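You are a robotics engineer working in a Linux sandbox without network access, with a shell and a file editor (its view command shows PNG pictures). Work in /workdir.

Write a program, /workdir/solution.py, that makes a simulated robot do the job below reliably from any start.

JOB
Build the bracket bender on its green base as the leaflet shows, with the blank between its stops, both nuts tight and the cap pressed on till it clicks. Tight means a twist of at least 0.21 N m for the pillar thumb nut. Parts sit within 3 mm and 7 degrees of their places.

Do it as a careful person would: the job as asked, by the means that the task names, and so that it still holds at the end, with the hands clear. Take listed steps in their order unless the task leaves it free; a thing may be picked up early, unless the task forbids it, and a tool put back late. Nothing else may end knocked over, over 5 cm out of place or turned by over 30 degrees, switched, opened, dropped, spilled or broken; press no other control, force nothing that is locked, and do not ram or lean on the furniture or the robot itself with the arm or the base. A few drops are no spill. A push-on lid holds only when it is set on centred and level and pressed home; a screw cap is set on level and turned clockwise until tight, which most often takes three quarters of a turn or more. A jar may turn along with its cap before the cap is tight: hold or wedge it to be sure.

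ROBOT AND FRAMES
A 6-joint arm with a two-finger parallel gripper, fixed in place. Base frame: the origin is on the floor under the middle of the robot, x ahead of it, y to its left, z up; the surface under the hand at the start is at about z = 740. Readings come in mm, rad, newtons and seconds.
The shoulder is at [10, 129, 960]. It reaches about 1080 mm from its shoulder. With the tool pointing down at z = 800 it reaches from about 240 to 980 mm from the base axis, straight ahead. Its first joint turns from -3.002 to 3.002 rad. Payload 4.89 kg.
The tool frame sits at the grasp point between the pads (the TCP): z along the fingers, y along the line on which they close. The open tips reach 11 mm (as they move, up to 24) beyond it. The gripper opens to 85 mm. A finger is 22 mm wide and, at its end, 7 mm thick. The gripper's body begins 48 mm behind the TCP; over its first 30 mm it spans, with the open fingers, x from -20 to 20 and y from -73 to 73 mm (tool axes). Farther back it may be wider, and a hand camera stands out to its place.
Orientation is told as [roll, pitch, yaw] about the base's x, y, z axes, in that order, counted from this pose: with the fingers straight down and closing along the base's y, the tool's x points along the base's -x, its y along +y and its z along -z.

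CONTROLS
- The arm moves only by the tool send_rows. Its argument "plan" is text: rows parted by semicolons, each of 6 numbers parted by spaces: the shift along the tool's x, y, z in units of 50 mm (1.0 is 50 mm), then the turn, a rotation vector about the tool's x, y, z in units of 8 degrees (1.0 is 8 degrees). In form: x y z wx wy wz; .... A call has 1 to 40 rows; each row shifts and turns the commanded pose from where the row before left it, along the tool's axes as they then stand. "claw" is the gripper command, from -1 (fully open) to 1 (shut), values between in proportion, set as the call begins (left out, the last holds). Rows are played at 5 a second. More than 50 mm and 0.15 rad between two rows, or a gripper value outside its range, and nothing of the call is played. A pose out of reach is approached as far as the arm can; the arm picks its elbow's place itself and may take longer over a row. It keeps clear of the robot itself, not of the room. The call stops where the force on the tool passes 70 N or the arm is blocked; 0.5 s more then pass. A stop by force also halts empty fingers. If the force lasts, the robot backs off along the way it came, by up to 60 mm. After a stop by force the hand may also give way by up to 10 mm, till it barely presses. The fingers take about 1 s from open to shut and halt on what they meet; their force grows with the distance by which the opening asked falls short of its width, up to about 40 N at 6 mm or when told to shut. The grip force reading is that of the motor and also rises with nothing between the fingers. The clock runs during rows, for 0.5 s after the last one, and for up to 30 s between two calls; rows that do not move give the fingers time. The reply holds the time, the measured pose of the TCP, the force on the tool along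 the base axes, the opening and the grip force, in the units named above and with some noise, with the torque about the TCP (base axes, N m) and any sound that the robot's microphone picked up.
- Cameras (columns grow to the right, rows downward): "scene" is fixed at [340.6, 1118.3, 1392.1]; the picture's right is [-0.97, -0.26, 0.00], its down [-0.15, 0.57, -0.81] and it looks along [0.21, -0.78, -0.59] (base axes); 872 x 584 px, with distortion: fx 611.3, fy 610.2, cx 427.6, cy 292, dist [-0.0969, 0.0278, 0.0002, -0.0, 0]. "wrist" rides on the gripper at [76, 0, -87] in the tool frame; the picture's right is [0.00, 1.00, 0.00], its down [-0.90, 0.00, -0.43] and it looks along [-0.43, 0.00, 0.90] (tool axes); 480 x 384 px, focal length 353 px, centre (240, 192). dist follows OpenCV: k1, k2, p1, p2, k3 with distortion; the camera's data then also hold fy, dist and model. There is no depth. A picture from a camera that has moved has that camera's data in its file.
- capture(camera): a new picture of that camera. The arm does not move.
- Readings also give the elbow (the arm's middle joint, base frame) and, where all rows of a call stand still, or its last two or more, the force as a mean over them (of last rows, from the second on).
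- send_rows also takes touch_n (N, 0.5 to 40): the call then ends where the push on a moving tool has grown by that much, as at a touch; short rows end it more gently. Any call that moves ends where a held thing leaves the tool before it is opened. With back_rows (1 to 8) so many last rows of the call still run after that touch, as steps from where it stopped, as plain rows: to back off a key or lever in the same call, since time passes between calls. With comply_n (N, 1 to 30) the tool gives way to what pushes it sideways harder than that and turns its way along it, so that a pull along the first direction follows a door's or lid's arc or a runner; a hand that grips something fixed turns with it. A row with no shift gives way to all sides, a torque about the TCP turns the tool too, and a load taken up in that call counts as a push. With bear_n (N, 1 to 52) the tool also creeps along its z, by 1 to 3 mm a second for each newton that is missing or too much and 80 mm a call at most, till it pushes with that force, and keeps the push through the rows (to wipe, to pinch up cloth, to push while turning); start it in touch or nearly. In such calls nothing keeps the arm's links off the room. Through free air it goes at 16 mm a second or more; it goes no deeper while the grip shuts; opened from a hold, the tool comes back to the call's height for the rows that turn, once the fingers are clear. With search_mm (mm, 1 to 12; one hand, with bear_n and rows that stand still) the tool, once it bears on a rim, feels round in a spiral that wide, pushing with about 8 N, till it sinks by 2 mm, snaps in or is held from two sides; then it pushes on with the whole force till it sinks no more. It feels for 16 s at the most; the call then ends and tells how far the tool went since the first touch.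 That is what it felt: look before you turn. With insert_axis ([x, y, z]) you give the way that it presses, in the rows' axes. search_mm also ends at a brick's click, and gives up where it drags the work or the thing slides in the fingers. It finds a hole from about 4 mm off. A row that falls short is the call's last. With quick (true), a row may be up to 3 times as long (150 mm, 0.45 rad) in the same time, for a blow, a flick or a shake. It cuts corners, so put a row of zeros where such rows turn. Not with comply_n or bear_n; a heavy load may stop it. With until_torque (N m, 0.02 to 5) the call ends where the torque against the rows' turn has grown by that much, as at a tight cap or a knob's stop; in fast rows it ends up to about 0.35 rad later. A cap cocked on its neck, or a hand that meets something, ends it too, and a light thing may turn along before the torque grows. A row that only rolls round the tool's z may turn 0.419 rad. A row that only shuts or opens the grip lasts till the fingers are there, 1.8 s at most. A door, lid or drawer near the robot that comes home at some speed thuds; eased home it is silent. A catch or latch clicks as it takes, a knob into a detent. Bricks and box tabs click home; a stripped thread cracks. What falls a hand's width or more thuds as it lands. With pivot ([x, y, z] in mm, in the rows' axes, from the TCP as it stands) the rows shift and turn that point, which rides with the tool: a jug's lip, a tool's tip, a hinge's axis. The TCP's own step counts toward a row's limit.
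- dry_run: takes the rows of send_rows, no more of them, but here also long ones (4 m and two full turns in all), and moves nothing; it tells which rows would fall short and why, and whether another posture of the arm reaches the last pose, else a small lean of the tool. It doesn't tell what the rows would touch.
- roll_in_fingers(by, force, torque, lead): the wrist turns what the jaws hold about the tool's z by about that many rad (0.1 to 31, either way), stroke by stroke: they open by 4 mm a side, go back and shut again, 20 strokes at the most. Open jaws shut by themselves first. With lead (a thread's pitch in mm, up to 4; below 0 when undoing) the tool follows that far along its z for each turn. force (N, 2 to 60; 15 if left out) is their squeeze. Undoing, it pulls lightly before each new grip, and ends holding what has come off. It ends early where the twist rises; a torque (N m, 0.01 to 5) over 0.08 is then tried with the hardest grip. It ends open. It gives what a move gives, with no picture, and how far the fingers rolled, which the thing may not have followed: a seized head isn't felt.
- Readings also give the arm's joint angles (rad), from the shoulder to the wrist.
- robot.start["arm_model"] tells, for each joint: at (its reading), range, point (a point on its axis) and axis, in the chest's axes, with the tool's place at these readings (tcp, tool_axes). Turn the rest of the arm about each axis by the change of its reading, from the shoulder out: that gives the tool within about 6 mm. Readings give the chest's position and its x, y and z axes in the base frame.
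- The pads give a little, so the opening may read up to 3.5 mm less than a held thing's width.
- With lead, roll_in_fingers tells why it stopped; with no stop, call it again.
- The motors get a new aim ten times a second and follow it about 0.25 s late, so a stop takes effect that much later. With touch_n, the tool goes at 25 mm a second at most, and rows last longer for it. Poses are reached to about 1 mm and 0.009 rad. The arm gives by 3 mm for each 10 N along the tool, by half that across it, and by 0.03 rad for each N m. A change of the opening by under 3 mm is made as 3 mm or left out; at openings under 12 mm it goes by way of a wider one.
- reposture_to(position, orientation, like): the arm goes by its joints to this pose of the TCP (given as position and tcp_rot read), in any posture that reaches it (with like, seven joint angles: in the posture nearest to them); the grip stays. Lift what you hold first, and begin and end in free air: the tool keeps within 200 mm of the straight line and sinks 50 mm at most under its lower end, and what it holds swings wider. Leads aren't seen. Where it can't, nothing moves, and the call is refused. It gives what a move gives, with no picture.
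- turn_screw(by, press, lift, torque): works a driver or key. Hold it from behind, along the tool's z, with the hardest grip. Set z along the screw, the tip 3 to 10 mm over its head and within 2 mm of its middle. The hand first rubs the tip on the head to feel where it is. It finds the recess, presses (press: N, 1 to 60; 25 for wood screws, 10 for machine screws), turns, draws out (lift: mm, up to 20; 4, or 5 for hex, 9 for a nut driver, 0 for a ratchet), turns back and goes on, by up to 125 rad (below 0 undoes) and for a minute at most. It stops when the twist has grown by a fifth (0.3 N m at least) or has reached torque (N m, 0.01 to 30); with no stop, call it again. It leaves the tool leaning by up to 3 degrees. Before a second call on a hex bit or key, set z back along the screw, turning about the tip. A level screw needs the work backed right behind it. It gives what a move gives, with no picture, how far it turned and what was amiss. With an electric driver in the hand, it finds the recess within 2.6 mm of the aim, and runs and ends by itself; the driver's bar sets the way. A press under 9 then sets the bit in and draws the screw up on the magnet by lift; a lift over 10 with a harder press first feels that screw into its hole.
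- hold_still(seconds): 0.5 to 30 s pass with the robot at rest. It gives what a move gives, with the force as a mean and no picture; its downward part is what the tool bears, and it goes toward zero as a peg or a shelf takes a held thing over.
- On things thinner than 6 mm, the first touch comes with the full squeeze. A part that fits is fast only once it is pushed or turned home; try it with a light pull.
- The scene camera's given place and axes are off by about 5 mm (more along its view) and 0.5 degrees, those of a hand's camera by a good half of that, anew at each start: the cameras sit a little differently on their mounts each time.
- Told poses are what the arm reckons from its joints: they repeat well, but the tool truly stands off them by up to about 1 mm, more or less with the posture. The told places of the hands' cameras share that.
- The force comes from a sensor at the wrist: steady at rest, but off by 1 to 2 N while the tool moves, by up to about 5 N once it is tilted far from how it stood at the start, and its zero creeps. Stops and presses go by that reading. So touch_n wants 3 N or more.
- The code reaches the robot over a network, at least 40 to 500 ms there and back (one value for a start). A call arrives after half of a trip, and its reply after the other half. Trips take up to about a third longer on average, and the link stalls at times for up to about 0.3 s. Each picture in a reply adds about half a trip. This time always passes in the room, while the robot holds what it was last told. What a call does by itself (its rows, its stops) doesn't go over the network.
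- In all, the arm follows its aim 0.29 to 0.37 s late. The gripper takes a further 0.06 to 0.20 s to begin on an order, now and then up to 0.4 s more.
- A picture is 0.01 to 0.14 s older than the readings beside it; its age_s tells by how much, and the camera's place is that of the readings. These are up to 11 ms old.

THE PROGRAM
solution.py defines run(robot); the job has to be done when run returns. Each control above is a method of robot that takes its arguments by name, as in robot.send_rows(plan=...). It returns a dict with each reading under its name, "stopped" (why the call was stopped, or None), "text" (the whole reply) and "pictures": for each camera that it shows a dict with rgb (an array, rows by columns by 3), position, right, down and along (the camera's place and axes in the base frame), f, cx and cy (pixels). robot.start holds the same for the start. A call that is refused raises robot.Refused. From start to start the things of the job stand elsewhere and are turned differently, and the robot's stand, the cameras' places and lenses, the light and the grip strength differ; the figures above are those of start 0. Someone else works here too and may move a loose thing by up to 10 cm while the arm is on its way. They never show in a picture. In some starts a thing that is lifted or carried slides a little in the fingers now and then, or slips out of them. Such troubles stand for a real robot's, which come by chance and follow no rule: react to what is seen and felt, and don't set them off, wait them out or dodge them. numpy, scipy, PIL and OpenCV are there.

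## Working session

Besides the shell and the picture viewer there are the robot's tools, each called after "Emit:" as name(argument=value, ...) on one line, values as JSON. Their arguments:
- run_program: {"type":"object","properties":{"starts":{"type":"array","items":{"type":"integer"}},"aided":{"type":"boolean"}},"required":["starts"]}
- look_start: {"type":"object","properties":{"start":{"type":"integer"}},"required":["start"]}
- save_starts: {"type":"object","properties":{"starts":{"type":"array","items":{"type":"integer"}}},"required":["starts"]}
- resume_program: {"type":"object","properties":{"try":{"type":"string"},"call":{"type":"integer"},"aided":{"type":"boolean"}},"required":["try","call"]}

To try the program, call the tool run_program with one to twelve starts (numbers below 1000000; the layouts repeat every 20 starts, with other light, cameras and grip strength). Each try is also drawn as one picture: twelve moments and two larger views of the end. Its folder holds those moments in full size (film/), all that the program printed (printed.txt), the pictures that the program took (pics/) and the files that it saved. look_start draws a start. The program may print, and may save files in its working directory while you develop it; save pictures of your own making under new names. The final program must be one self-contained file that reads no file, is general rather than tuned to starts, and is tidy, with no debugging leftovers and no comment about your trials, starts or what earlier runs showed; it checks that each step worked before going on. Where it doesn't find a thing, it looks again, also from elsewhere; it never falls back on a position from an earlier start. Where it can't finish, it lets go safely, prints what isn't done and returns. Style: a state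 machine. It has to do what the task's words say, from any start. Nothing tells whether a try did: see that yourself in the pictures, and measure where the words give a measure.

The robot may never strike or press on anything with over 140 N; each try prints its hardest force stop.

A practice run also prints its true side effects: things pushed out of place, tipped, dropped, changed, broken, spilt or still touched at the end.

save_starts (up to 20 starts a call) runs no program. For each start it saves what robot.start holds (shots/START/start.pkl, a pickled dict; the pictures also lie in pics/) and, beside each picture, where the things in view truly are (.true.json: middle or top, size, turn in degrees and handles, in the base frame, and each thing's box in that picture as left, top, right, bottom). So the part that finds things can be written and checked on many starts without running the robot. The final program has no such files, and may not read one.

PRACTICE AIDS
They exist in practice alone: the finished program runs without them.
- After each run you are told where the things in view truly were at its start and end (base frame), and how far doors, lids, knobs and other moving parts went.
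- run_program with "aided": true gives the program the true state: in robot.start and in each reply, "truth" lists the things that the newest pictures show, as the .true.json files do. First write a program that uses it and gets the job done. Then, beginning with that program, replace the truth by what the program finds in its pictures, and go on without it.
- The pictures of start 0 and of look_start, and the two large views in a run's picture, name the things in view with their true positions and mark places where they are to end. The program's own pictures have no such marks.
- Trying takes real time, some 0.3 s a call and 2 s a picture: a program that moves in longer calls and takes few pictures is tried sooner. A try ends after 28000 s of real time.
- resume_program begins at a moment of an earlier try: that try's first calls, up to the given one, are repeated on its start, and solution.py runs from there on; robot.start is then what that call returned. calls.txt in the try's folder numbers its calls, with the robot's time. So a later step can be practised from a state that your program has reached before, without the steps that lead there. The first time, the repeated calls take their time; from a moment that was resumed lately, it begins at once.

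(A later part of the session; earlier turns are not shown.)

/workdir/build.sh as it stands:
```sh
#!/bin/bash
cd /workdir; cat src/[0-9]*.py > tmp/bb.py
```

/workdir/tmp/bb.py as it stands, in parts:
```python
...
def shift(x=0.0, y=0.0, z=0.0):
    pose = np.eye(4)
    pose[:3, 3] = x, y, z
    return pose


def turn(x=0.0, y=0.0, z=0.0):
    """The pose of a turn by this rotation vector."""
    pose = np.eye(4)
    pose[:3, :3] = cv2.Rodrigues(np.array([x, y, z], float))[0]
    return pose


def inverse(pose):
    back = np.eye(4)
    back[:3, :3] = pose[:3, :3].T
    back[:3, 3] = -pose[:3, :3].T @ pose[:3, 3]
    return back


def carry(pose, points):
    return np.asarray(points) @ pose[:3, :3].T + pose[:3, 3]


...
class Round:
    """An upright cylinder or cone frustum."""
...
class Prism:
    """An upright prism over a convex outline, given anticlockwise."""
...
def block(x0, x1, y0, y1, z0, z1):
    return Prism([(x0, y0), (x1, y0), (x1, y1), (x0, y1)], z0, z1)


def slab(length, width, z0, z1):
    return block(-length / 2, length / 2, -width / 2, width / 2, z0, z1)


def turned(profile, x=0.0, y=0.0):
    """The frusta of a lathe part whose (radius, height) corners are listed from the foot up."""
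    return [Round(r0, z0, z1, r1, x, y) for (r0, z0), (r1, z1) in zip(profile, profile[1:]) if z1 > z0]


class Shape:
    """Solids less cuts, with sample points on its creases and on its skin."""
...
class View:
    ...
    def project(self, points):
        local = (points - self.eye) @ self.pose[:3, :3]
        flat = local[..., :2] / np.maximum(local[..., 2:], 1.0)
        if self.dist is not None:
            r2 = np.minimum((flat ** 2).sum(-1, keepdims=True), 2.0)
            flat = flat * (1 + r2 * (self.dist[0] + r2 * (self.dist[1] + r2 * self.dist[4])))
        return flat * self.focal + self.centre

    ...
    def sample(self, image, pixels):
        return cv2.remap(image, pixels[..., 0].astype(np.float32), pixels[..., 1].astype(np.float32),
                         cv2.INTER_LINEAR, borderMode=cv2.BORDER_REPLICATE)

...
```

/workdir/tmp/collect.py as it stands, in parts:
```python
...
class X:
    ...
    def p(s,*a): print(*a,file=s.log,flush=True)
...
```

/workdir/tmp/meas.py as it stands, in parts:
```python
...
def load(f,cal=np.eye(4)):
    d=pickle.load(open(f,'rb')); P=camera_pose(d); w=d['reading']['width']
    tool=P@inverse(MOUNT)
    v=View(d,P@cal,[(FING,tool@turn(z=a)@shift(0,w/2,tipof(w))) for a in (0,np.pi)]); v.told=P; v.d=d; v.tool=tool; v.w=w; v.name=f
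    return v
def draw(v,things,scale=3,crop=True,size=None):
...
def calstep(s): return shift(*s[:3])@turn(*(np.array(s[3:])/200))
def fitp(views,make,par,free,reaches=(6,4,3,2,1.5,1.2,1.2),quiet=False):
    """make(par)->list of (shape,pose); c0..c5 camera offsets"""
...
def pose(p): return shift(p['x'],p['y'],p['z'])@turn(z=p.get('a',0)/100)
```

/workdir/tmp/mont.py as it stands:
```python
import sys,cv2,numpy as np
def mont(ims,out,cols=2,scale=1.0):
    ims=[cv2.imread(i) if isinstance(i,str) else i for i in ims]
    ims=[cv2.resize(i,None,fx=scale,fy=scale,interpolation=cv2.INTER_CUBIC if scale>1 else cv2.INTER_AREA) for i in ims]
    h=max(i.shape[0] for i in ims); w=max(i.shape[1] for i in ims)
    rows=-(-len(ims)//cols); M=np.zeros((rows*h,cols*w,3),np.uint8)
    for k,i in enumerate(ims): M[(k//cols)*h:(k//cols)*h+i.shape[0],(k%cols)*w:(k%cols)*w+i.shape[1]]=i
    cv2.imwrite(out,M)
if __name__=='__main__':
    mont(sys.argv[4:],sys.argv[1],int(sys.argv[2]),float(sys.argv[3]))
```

View /workdir/tmp/a.png

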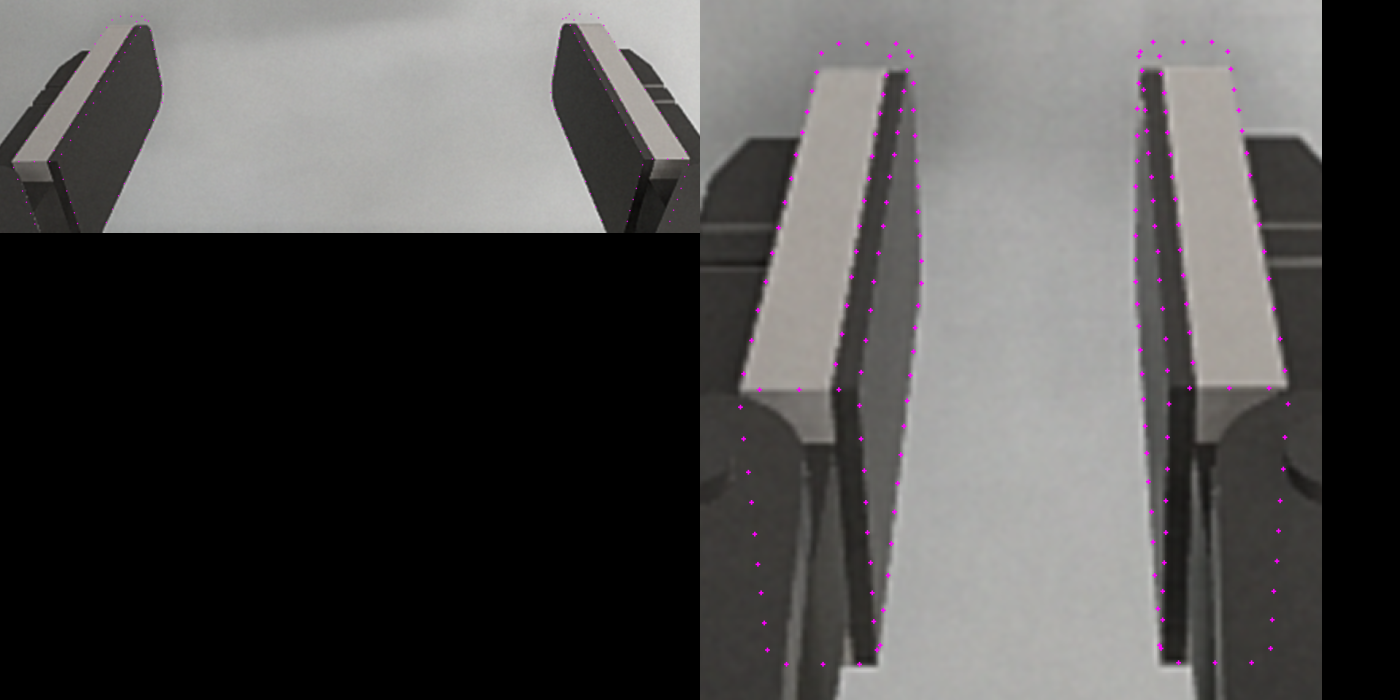

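```bash
cd /workdir
cat > tmp/m3.py <<'E'
from meas import *
C=['c%d'%i for i in range(6)]; p=pickle.load(open('tmp/cal0b.pkl','rb')); cal=calstep([p[c] for c in C])
V={f.split('/')[-1][:-4]:load(f,cal) for f in glob.glob('runs/007_start0/*.pkl')}
V.update({f.split('/')[-1][:-4]:load(f,cal) for f in glob.glob('runs/004_start0/part*.pkl') if 0})
vs=lambda s:[V[n] for n in s.split()]
ims=[]
def go(name,views,mk,par,free,show):
    print(name,end=': '); views=vs(views); m=lambda p:[(mk(p),pose(p))]
    par=fitp(views,m,par,[k for k in 'xya' if k in par],reaches=(8,6,4,3),quiet=True)
    par=fitp(views,m,par,[k for k in 'xya' if k in par]+free.split(),reaches=(4,3,3,2,2,1.5,1.2))
    for i in show: ims.append(draw(views[i],m(par),6,size=300))
Z=750
go('dowel','t1 s9 s11 s10 t0',lambda p:Shape(turned([(p['r'],0),(p['r'],p['h']-p['c']),(p['rt'],p['h'])])),dict(x=553,y=552,z=Z,r=4,h=30,c=1.6,rt=3),'r h c rt',[0,2])
go('seat','t2 s10',lambda p:Shape([Round(p['r'],p['b'],p['h'])],[Round(p['ri'],p['b'],p['h'])]),dict(x=538,y=694,z=Z,r=16,b=8,h=13,ri=8),'r b h ri',[0,1])
go('spring','t5 t6 s10',lambda p:Shape([Round(p['r'],0,p['h'])],[Round(p['ri'],0,p['h'])]),dict(x=616,y=721,z=Z,r=14.5,h=45,ri=8),'r h ri',[0])
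go('bush','u2 s5 s7 u1',lambda p:Shape(turned([(p['rb'],0),(p['rb']+1,2),(p['rb']+1,p['b']),(p['r'],p['b']),(p['r'],p['h'])]),[Round(p['ri'],0,p['h'])]),dict(x=542,y=88,z=Z,r=15,rb=10,b=13,h=20,ri=7.5),'r rb b h ri',[0,1])
go('washer','u2 u3 s5 s7',lambda p:Shape([Round(p['r'],p['b'],p['h'])],[Round(p['ri'],p['b'],p['h'])]),dict(x=527,y=8,z=Z,r=14,b=8,h=12,ri=4.5),'r b h ri',[1,2])
go('nut','u3 u4 s5 s7',lambda p:Shape([Round(p['r'],p['b'],p['h'])],[Round(p['ri'],p['b'],p['h'])]),dict(x=599,y=-42,z=Z,r=14,b=4,h=16,ri=4),'r b h ri',[1,2])
go('cap','u0 u1 s4 s5 s7',lambda p:Shape(turned([(p['r'],0),(p['r'],p['b']),(p['rt'],p['h'])])),dict(x=527,y=164,z=Z,r=16,b=17,h=20,rt=12),'r b h rt',[1,2])
go('punch','u0 s3 s4 s7 u6',lambda p:Shape([slab(p['l'],p['w'],0,p['b']),slab(p['L'],p['W'],p['b'],p['h'])]+turned([(p['r'],p['h']),(p['r'],p['H']-1.5),(p['r']-1,p['H'])])),dict(x=587,y=173,z=Z,a=145,l=29,w=30,b=35,L=44,W=36,h=43,r=6,H=54),'l w b L W h r H',[0,1,2])
go('plate','u5 u6 u7 u4 s5',lambda p:Shape([slab(p['L'],p['W'],p['b'],p['h'])],[Round(p['ri'],p['b'],p['h'],x=s*p['px']) for s in(-1,1)]+[slab(p['l'],p['w'],p['b'],p['h'])]),dict(x=673,y=50,z=Z,a=-157,L=220,W=54,b=8,h=20,ri=11,px=90,l=29,w=31),'L W b h ri px l w',[0,1])
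def blank(p):
    q=[(p['L']/2,p['w']/2),(p['l']/2,p['W']/2)]; q=q+[(-x,y) for x,y in q[::-1]]; q=q+[(-x,-y) for x,y in q]
    return Shape([Prism(q,p['h']-1.5,p['h'])])
go('blank','t3 t4 t1 s11',blank,dict(x=610,y=554,z=Z,a=-148,L=114,W=54,l=30,w=44,h=13.5),'L W l w h',[0])
def die(p):
    return Shape([block(p['c'],p['L']/2,-p['W']/2,p['W']/2,0,p['h']),block(-p['L']/2,-p['c'],-p['W']/2,p['W']/2,0,p['h']),slab(2*p['c']+2,p['W'],0,p['f'])],[Round(p['r1'],0,p['h'],x=s*p['x1']) for s in(-1,1)]+[Round(p['r2'],p['h']-13,p['h'],x=s*p['x2']) for s in(-1,1)])
go('die','t4 t3 t6 s11',die,dict(x=678,y=559,z=Z,a=-148,L=136,W=56,h=24,c=17,f=9,r1=4.4,x1=40,r2=3.2,x2=61),'L W h c f r1 x1 r2 x2',[0,3])
go('stop','t0 t1 s11 s9',lambda p:Shape(turned([(p['r'],14),(p['r'],p['h']-p['c']),(p['rt'],p['h'])])),dict(x=538,y=520,z=Z,r=4,h=28,c=2,rt=3),'r h c rt',[1,2])
mont(ims,'tmp/a.png',6)
E
python3 tmp/m3.py
```

```text
dowel: Traceback (most recent call last):
  File "/workdir/tmp/m3.py", line 13, in <module>
    go('dowel','t1 s9 s11 s10 t0',lambda p:Shape(turned([(p['r'],0),(p['r'],p['h']-p['c']),(p['rt'],p['h'])])),dict(x=553,y=552,z=Z,r=4,h=30,c=1.6,rt=3),'r h c rt',[0,2])
    ~~^^^^^^^^^^^^^^^^^^^^^^^^^^^^^^^^^^^^^^^^^^^^^^^^^^^^^^^^^^^^^^^^^^^^^^^^^^^^^^^^^^^^^^^^^^^^^^^^^^^^^^^^^^^^^^^^^^^^^^^^^^^^^^^^^^^^^^^^^^^^^^^^^^^^^^^^^^^^^^^^^^^^
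  File "/workdir/tmp/m3.py", line 10, in go
    par=fitp(views,m,par,[k for k in 'xya' if k in par]+free.split(),reaches=(4,3,3,2,2,1.5,1.2))
  File "/workdir/tmp/meas.py", line 39, in fitp
    q=dict(par); q[name]+=0.02; th=make(q) if name[0]!='c' or not name[1].isdigit() else things; col=[]
                                                                  ~~~~^^^
IndexError: string index out of range
```

View /workdir/tmp/a.png

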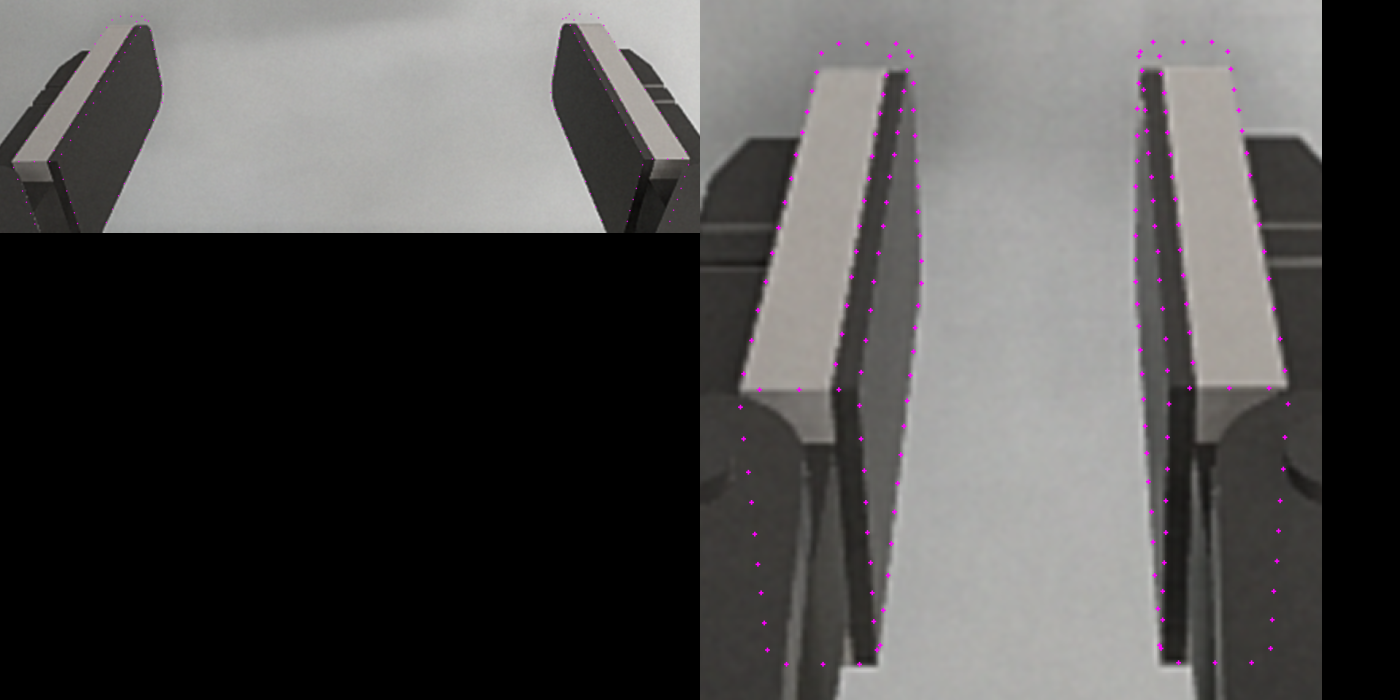

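```bash
cd /workdir; sed -i "s/not name\[1\].isdigit()/not name[1:].isdigit()/" tmp/meas.py; python3 tmp/m3.py 2>&1 | tail -20
```

```text
dowel: rms 0.41 w 0.40 x=553.53 y=551.57 r=3.86 h=30.62 c=1.39 rt=2.92
seat: rms 0.39 w 0.59 x=538.96 y=693.97 r=15.82 b=8.84 h=13.37 ri=7.93
spring: rms 0.42 w 0.53 x=617.16 y=720.29 r=14.27 h=44.51 ri=7.28
bush: rms 0.43 w 0.55 x=542.52 y=87.36 r=15.05 rb=9.19 b=12.25 h=19.53 ri=7.02
washer: rms 0.33 w 0.66 x=527.14 y=7.54 r=13.92 b=8.53 h=11.82 ri=4.16
nut: rms 0.44 w 0.25 x=598.03 y=-42.35 r=13.42 b=4.02 h=15.72 ri=3.33
cap: rms 0.48 w 0.14 x=525.73 y=163.77 r=16.25 b=16.54 h=19.32 rt=11.44
punch: rms 0.37 w 0.55 x=587.13 y=172.75 a=144.67 l=28.99 w=33.36 b=32.93 L=43.83 W=35.23 h=42.26 r=6.69 H=54.15
plate: rms 0.33 w 0.67 x=673.29 y=49.61 a=-157.06 L=219.78 W=54.00 b=8.69 h=20.03 ri=11.33 px=89.97 l=29.37 w=32.12
blank: rms 0.30 w 0.68 x=610.67 y=553.36 a=-149.05 L=114.10 W=54.18 l=31.78 w=47.23 h=13.92
die: rms 0.38 w 0.48 x=678.56 y=558.72 a=-149.09 L=135.53 W=56.37 h=24.33 c=16.42 f=8.83 r1=4.17 x1=39.95 r2=3.01 x2=61.42
stop: rms 0.35 w 0.60 x=538.49 y=519.52 r=3.72 h=28.91 c=1.81 rt=2.69
```

View /workdir/tmp/a.png

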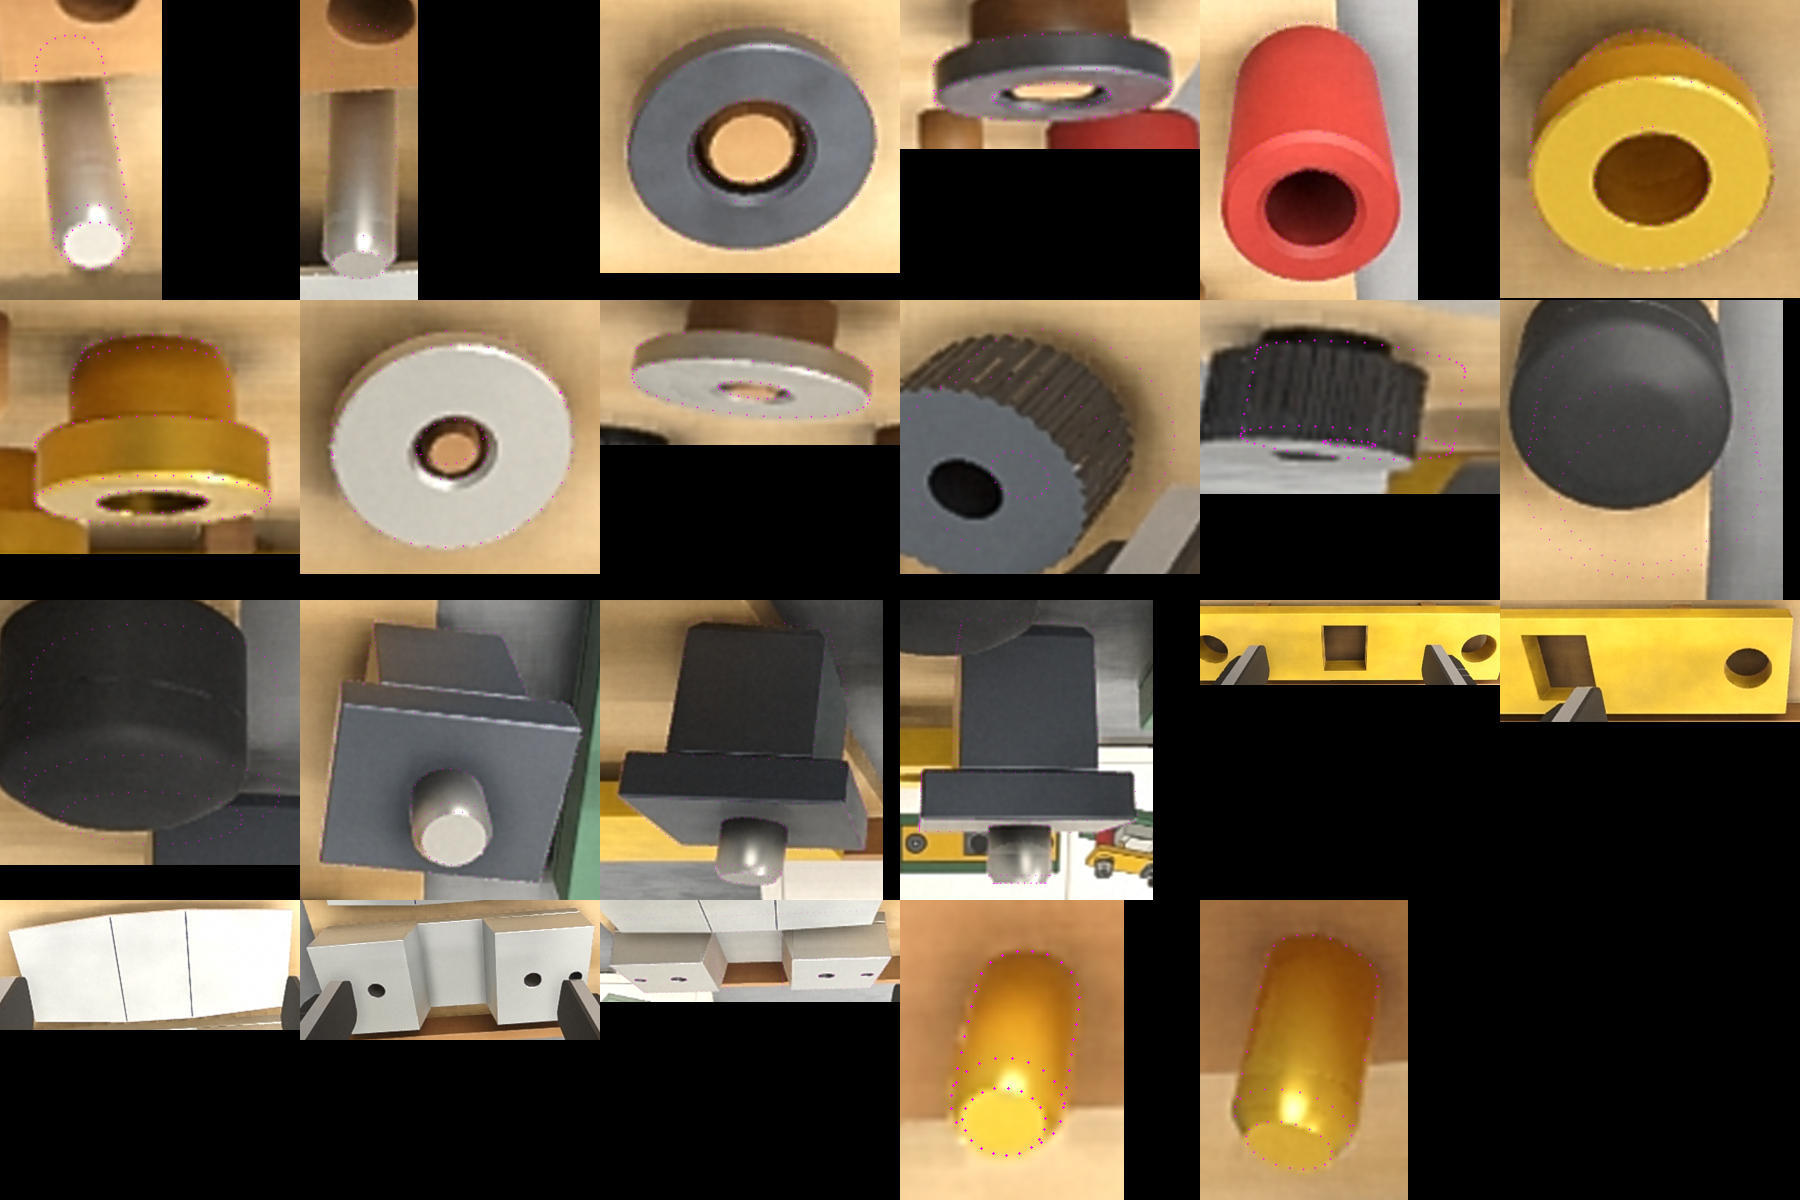

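```bash
cd /workdir; python3 - <<'E'
s=open('tmp/m3.py').read()
head=s[:s.index("go('dowel'")]
open('tmp/m4.py','w').write(head+'''
go('nut','u3 u4 s5 s7',lambda p:Shape([Round(p['r'],p['b'],p['h']),Round(p['rb'],p['bb'],p['b'])],[Round(p['ri'],p['bb'],p['h'])]),dict(x=599,y=-47,z=Z,r=14,b=5,h=16,ri=4,rb=10,bb=0),'r b h ri rb bb',[1,2])
go('nut2','u3 u2 s5',lambda p:Shape([Round(p['r'],p['b'],p['h']),Round(p['rb'],p['bb'],p['b'])],[Round(p['ri'],p['bb'],p['h'])]),dict(x=527,y=-47,z=Z,r=14,b=5,h=16,ri=4,rb=10,bb=0),'r b h ri',[0])
go('cap','u0 u1 s4 s5 s7',lambda p:Shape(turned([(p['r'],0),(p['r'],p['b']),(p['rt'],p['h'])])),dict(x=521,y=161,z=Z,r=16,b=17,h=21,rt=12),'r b h rt',[1,2,3])
def stop(p): return Shape(turned([(p['r0'],0),(p['r1'],p['c0']),(p['r1'],p['b']),(p['r'],p['b']),(p['r'],p['h']-1.8),(2.8,p['h'])]))
m=lambda p:[(stop(p),shift(p['x'],p['y'],p['z'])@turn(z=p['a']/100)@turn(x=p['t']/100)@shift(z=-13.5))]
par=fitp(vs('t0 s1 s2 t1'),m,dict(x=537,y=450,z=744.7,a=5,t=152,r0=2,r1=3,c0=2,b=12,r=4,h=27),list('xyzat'),reaches=(6,4,3,2))
par=fitp(vs('t0 s1 s2 t1'),m,par,'x y z a t r0 r1 c0 b r h'.split(),reaches=(3,2,2,1.5))
ims+=[draw(V[n],m(par),6,size=300) for n in ('t0','s2')]
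mont(ims,'tmp/a.png',4)
def ortho(v,T,z,x0,x1,y0,y1,k=2.5):
    gx,gy=np.meshgrid(np.arange(x0,x1,1/k),np.arange(y1,y0,-1/k))
    im=v.sample(v.rgb,v.project(carry(T,np.dstack([gx,gy,gx*0+z]))))[:,:,::-1].copy()
    for x in range(x0,x1,20):
        cv2.putText(im,str(x),(int((x-x0)*k),10),0,.3,(0,0,255))
        for y in range(y0,y1,20): cv2.drawMarker(im,(int((x-x0)*k),int((y1-y)*k)),(255,0,0),0,5)
    for y in range(y0,y1,20): cv2.putText(im,str(y),(0,int((y1-y)*k)),0,.3,(0,0,255))
    return im
p=pickle.load(open('tmp/cal0b.pkl','rb'))
''')
E
python3 tmp/m4.py
cat > tmp/m5.py <<'E'
exec(open('tmp/m4.py').read().split("go('nut'")[0])
def board(p):
    L,W=p['L']/2,p['W']/2
    return [(Shape([slab(p['L'],p['W'],0,p['h']),block(-L,L,W-p['t'],W,p['h'],p['H'])]),pose(p))]
V.update({f.split('/')[-1][:-4]:load(f,cal) for f in glob.glob('runs/007_start0/*.pkl')})
def old(n):
    d=pickle.load(open(f'runs/004_start0/{n}.pkl','rb'))['pictures']['wrist']; d['reading']={'width':85.3}; pickle.dump(d,open('tmp/x.pkl','wb')); return load('tmp/x.pkl',cal)
for n in ['a']+['part%d'%i for i in range(10)]: V[n]=old(n)
vl=vs('a part2 part3 part4 part5 t0 t1 t2 t4 t5 s8 s9 s10'); vr=vs('a part6 part7 part8 part9 u1 u3 u5 u6 u7 s4 s5')
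pl=dict(x=608.5,y=601.7,z=741,a=-149,L=240,W=216,h=9,t=6,H=23)
pl=fitp(vl,board,pl,'x y a L W'.split(),reaches=(30,25,20,15,10,8,5,4)); pl=fitp(vl,board,pl,'x y a L W h t H'.split(),reaches=(6,4,3,2,1.5))
pr=dict(x=603,y=49.6,z=741,a=-157,L=240,W=216,h=9,t=6,H=23)
pr=fitp(vr,board,pr,'x y a L W'.split(),reaches=(30,25,20,15,10,8,5,4)); pr=fitp(vr,board,pr,'x y a L W h t H'.split(),reaches=(6,4,3,2,1.5))
pickle.dump((pl,pr),open('tmp/boards.pkl','wb'))
mont([draw(V[n],board(q),1,crop=False) for n,q in (('part2',pl),('part5',pl),('part7',pr),('part9',pr))],'tmp/b.png',4,.8)
E
python3 tmp/m5.py
```

```text
nut: rms 0.29 w 0.73 x=599.01 y=-48.37 r=13.85 b=4.41 h=17.30 ri=4.07 rb=10.92 bb=1.54
nut2: rms 0.29 w 0.76 x=526.87 y=-48.24 r=13.73 b=4.76 h=17.67 ri=4.14
cap: rms 0.48 w 0.27 x=517.79 y=160.59 r=15.59 b=16.49 h=20.65 rt=11.45
rms 1.01 w 0.51 x=607.39 y=601.13 a=-149.19 L=249.86 W=226.46
rms 0.42 w 0.54 x=605.60 y=601.02 a=-149.03 L=250.08 W=222.97 h=8.57 t=-0.00 H=24.99
rms 0.85 w 0.55 x=598.49 y=49.58 a=-157.16 L=249.73 W=224.07
rms 0.48 w 0.44 x=598.77 y=49.53 a=-157.12 L=250.23 W=224.52 h=8.25 t=5.22 H=21.83Traceback (most recent call last):
  File "/workdir/tmp/m4.py", line 19, in <module>
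    par=fitp(vs('t0 s1 s2 t1'),m,dict(x=537,y=450,z=744.7,a=5,t=152,r0=2,r1=3,c0=2,b=12,r=4,h=27),list('xyzat'),reaches=(6,4,3,2))
  File "/workdir/tmp/meas.py", line 31, in fitp
    setcal(par); things=make(par); obs=[]
    ~~~~~~^^^^^
  File "/workdir/tmp/meas.py", line 29, in setcal
    for v in views: v.pose=v.told@calstep([p['c%d'%i] for i in range(6)])
                                           ~^^^^^^^^^
KeyError: 'c1'
```

View /workdir/tmp/a.png

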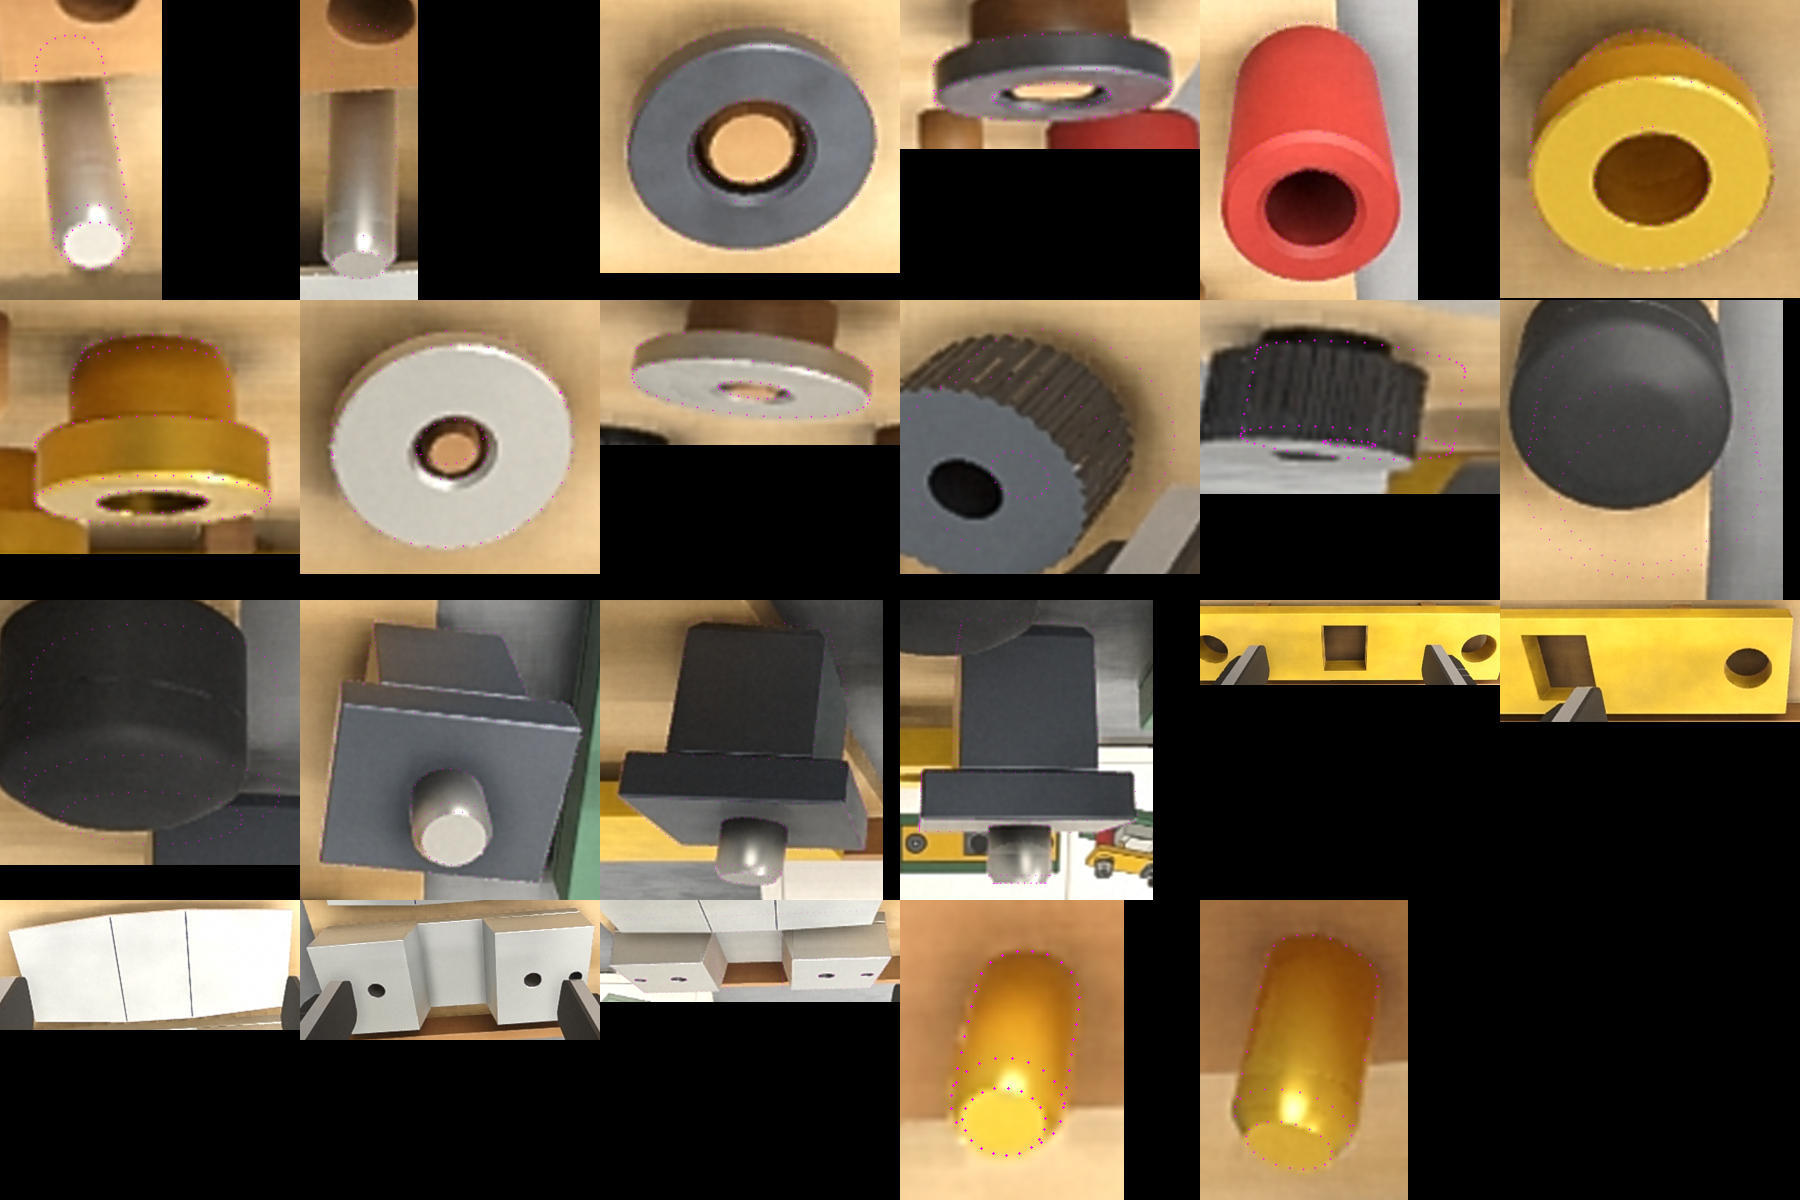

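View /workdir/tmp/b.png

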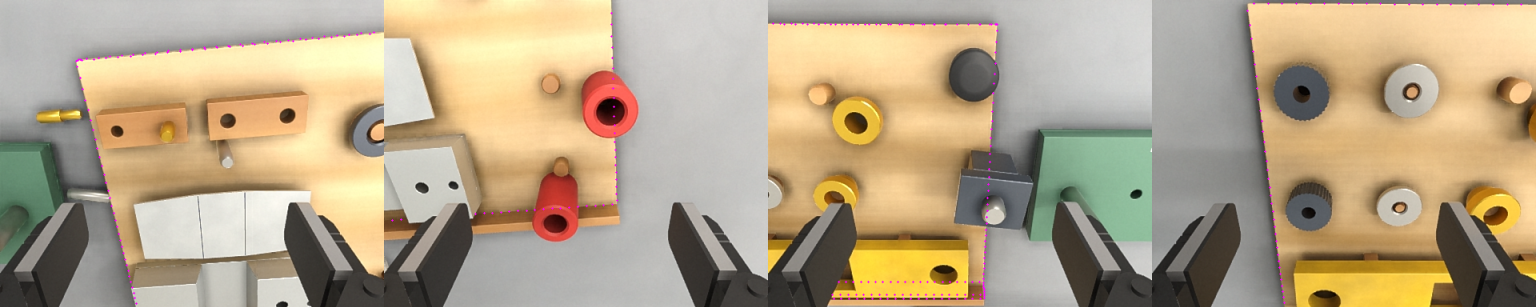

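```bash
cd /workdir; sed -i "s/'c0'/'ch'/g; s/c0=2,b=12/ch=2,b=12/; s/r1 c0 b/r1 ch b/; s/dict(x=521,y=161/dict(x=516,y=160.5/" tmp/m4.py; sed -i "s/^go('nut/#go('nut/" tmp/m4.py; python3 tmp/m4.py; sed -i "s/split(\"go('nut'\")/split(\"#go('nut'\")/; s/L=240,W=216,h=9,t=6,H=23/L=250,W=230,h=9,t=6,H=24/g; s/reaches=(30,25,20,15,10,8,5,4)/reaches=(4,3)/g; s/x=603,y=49.6/x=601.5,y=49.6/; /^mont/d" tmp/m5.py; cat >> tmp/m5.py <<'E'
exec('def ortho'+open('tmp/m4.py').read().split('def ortho')[1])
O=lambda n,q,z,*a: ortho(V[n],pose(q),z,*a)
def tri(names,T,fun): pass
ims=[O('part2',pl,23,-40,130,-120,0),O('part4',pl,9+9,-130,40,-120,0),O('part5',pl,9+10,-130,40,0,120),O('part3',pl,9+24,-40,130,0,120),O('part8',pr,9+11,-100,70,-120,0),O('part8',pr,9+8,-100,70,-40,80)]
mont(ims+[cv2.resize(cv2.imread('tmp/a.png'),None,fx=.35,fy=.35)],'tmp/b.png',4)
for nm,q,pts in (('L',pl,dict(die=(678.56,558.72),blank=(610.67,553.36),stop=(538.49,519.52),seat=(538.96,693.97))),('R',pr,dict(plate=(673.29,49.61),washer=(527.14,7.54),nut=(599.0,-48.37),nut2=(526.87,-48.24)))):
    for k,v in pts.items(): print(nm,k,carry(inverse(pose(q)),[*v,741])[:2])
E
python3 tmp/m5.py
```

```text
cap: rms 0.48 w 0.35 x=515.71 y=160.75 r=15.14 b=16.83 h=20.50 rt=11.51
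rms 0.44 w 0.66 x=537.42 y=450.08 z=745.04 a=9.84 t=158.18
rms 0.38 w 0.66 x=537.40 y=450.11 z=745.08 a=10.26 t=158.69 r0=1.69 r1=3.02 ch=1.28 b=12.00 r=3.89 h=27.03
rms 0.72 w 0.57 x=608.65 y=601.32 a=-149.06 L=249.85 W=229.36
rms 0.44 w 0.54 x=609.12 y=601.30 a=-149.07 L=249.98 W=230.09 h=8.70 t=7.66 H=24.51
rms 0.76 w 0.49 x=601.37 y=49.57 a=-157.14 L=249.81 W=229.82
rms 0.39 w 0.51 x=601.86 y=49.52 a=-157.09 L=250.09 W=230.71 h=8.35 t=7.81 H=23.72
L die [48.   65.82]
L blank [47.91 -2.28]
L stop [ 75.87 -76.94]
L seat [-97.99 -62.52]
R plate [-0.09 71.43]
R washer [ 41.99 -74.71]
R nut [97.89 -2.84]
R nut2 [ 97.77 -74.97]
```

View /workdir/tmp/b.png

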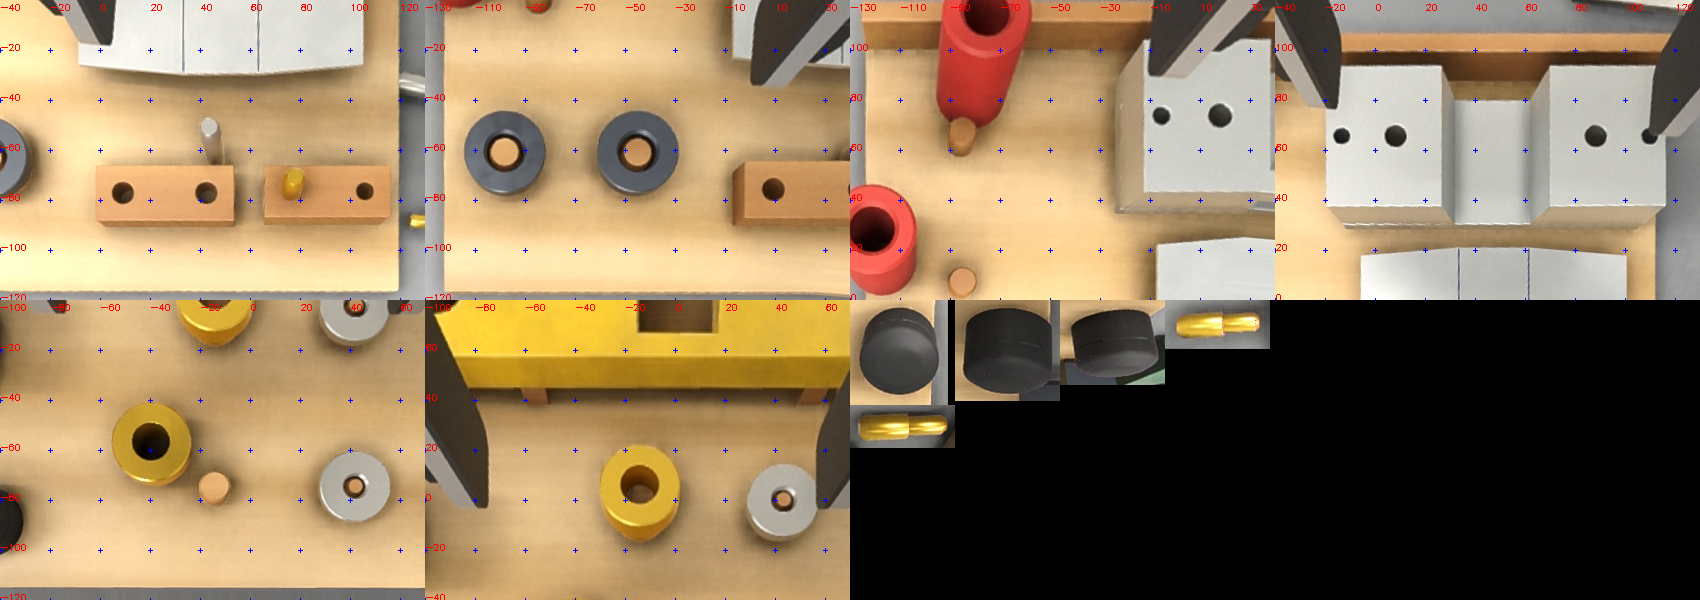

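```bash
cd /workdir
cat > src/20_kit.py <<'E'

# ---------------------------------------------------------------- drawings

TABLE_Z = 740.0
BOARD_TOP = 8.8
PILLAR_X, DOWEL_X, STOP_X = 90.0, 40.0, 61.4
SHOULDER, PILLAR_TOP = 70.0, 90.0
BOTH = (-1, 1)


def ring(outer, bore, height):
    return Shape([Round(outer, 0, height)], [Round(bore, 0, height)])


def pillar(x):
    return turned([(6.9, 0), (6.9, SHOULDER - 1.6), (5.8, SHOULDER), (4, SHOULDER),
                   (4, PILLAR_TOP - 1.2), (3, PILLAR_TOP)], x)


def board(*fixtures):
    return [slab(250, 230, 0, BOARD_TOP), block(-125, 125, 107, 115, BOARD_TOP, 24), *fixtures]


def peg(x, y, radius, height):
    return Round(radius, BOARD_TOP, BOARD_TOP + height, x=x, y=y)


BASE = Shape([slab(229.6, 91.8, -18, 0), *pillar(-PILLAR_X), *pillar(PILLAR_X)],
             [Round(4.1, -15, 0, x=s * DOWEL_X) for s in BOTH])
DIE_BOARD = Shape(
    board(block(-2, 54, -88, -66, BOARD_TOP, 23), block(66, 116, -88, -66, BOARD_TOP, 23),
          block(14, 22, -22, 18, BOARD_TOP, 20.8), block(74, 82, -22, 18, BOARD_TOP, 20.8),
          peg(-98, -62.5, 10.5, 8), peg(-46, -62.5, 10.5, 8), peg(-85, 7, 5.5, 11), peg(-85, 65, 5.5, 11)),
    [Round(r, BOARD_TOP + 1, 23, x=x, y=-77) for r, x in ((4.4, 9), (4.4, 43), (3.5, 76), (3.5, 106))])
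PUNCH_BOARD = Shape(
    board(block(-60, -51, 41, 102, BOARD_TOP, 16.8), block(51, 60, 41, 102, BOARD_TOP, 16.8),
          peg(-14, -75, 6, 11), peg(-14, -3, 6, 11), peg(42, -75, 9, 8), peg(42, -3, 9, 8)))
PAD = Shape([Prism([(-11, -37.5), (11, -37.5), (11, -4), (7, 0), (-7, 0), (-11, -4)], 0, 6.7)])


class Kind:
    """A kind of part: its drawing (foot at z = 0), its colour, and how it rests and is held.

    band: the heights between which the pads hold it; widths: its width for each
    direction in which the pads may close; period: the turn after which it looks the same;
    rests: the leans at which it can lie; racks: foot heights at which the boards offer it.
    """

    def __init__(self, name, count, colour, shape, band, widths, period=0.0, rests=(), racks=()):
        self.name, self.count, self.colour, self.shape = name, count, colour, shape
        self.band, self.widths, self.period = band, widths, period
        self.rests, self.racks = np.radians(rests), racks
        self.height = shape.high[2]


DOWEL = Kind("dowel", 2, "steel", Shape(turned([(2.9, 0), (4, 1.4), (4, 28.6), (2.9, 30)])),
             (17, 30), [8], rests=[90], racks=[BOARD_TOP + 1])
DIE = Kind("die", 1, "steel",
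           Shape([block(16.4, 68, -28, 28, 0, 24), block(-68, -16.4, -28, 28, 0, 24), slab(40, 56, 0, 8.8)],
                 [Round(4.2, 0, 24, x=s * DOWEL_X) for s in BOTH] + [Round(3.1, 11, 24, x=s * STOP_X) for s in BOTH]),
           (1.5, 8.8), [56], np.pi)
STOP = Kind("stop", 2, "brass", Shape(turned([(1.8, 0), (3, 1.5), (3, 12), (3.9, 12), (3.9, 25.2), (2.8, 27)])),
            (15, 27), [7.8], rests=[90, 180], racks=[11])
BLANK = Kind("blank", 1, "steel",
             Shape([Prism([(57, -23.6), (57, 23.6), (16, 27), (-16, 27),
                           (-57, 23.6), (-57, -23.6), (-16, -27), (16, -27)], 0, 1.5)]),
             (-5, 1.5), [54], np.pi, racks=[20.8])
SEAT = Kind("seat", 2, "dark", ring(15.9, 7.6, 4.8), (-1.5, 4.8), [32], racks=[16.8])
SPRING = Kind("spring", 2, "red",
              Shape(turned([(13.3, 0), (14.4, 1.2), (14.4, 43.4), (13.3, 44.6)]), [Round(7.4, 0, 44.6)]),
              (28, 44.6), [28.8], rests=[90])
PLATE = Kind("plate", 1, "brass",
             Shape([slab(219.8, 54, 0, 11.8)], [slab(29.4, 32.2, 0, 11.8)]
                   + [Round(11.3, 0, 11.8, x=s * PILLAR_X) for s in BOTH]),
             (-1, 11.8), [54], np.pi, racks=[16.8])
BUSH = Kind("bush", 2, "brass",
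            Shape(turned([(9.3, 0), (10.8, 2.2), (10.8, 12), (15, 12), (15, 19.5)]), [Round(7.2, 0, 19.5)]),
            (13, 19.5), [30], rests=[65, 180])
PUNCH = Kind("punch", 1, "dark",
             Shape([slab(28.8, 31.6, 0, 33), slab(43.8, 35.6, 33, 42.2),
                    *turned([(6.8, 42.2), (6.8, 52.6), (5.6, 54)])]),
             (34.2, 42.2), [35.6, 43.8], np.pi, rests=[82])
WASHER = Kind("washer", 2, "steel", ring(13.9, 4.3, 3.6), (0, 3.6), [28], racks=[16.8])
NUT = Kind("nut", 2, "dark", Shape([Round(10.5, 0, 4.5), Round(13.8, 4.5, 17.5)], [Round(4.1, 0, 17.5)]),
           (6, 17.5), [28], rests=[90, 180])
CAP = Kind("cap", 1, "dark", Shape(turned([(15.8, 0), (15.8, 17.5), (12, 21)]), [Round(7, 0, 12)]),
           (4, 17.5), [31.6], rests=[90, 180])
KINDS = (DOWEL, DIE, STOP, BLANK, SEAT, SPRING, PLATE, BUSH, PUNCH, WASHER, NUT, CAP)

E
./build.sh; cat > tmp/col.py <<'E'
from meas import *
ims=[]
for s,n in ((20,'L0'),(21,'R3'),(26,'L0'),(26,'R2'),(36,'L1'),(36,'R0')):
    v=load(f'runs/006_start{s}/{n}.pkl'); f=cv2.GaussianBlur(v.rgb,(0,0),0.7).astype(np.float32)+8
    r,g,b=f[...,0],f[...,1],f[...,2]
    sat=np.log(g/b); red=np.log(r/g)
    cm=lambda x:cv2.applyColorMap(np.clip(x*255,0,255).astype(np.uint8),cv2.COLORMAP_TURBO)
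    ims+=[v.rgb[:,:,::-1],cm((sat-1.5*red+0.3)/1.2),cm((sat+0.2)/1.0)]
mont(ims,'tmp/a.png',6,0.62)
E
python3 tmp/col.py
```

```text
(no output)
```

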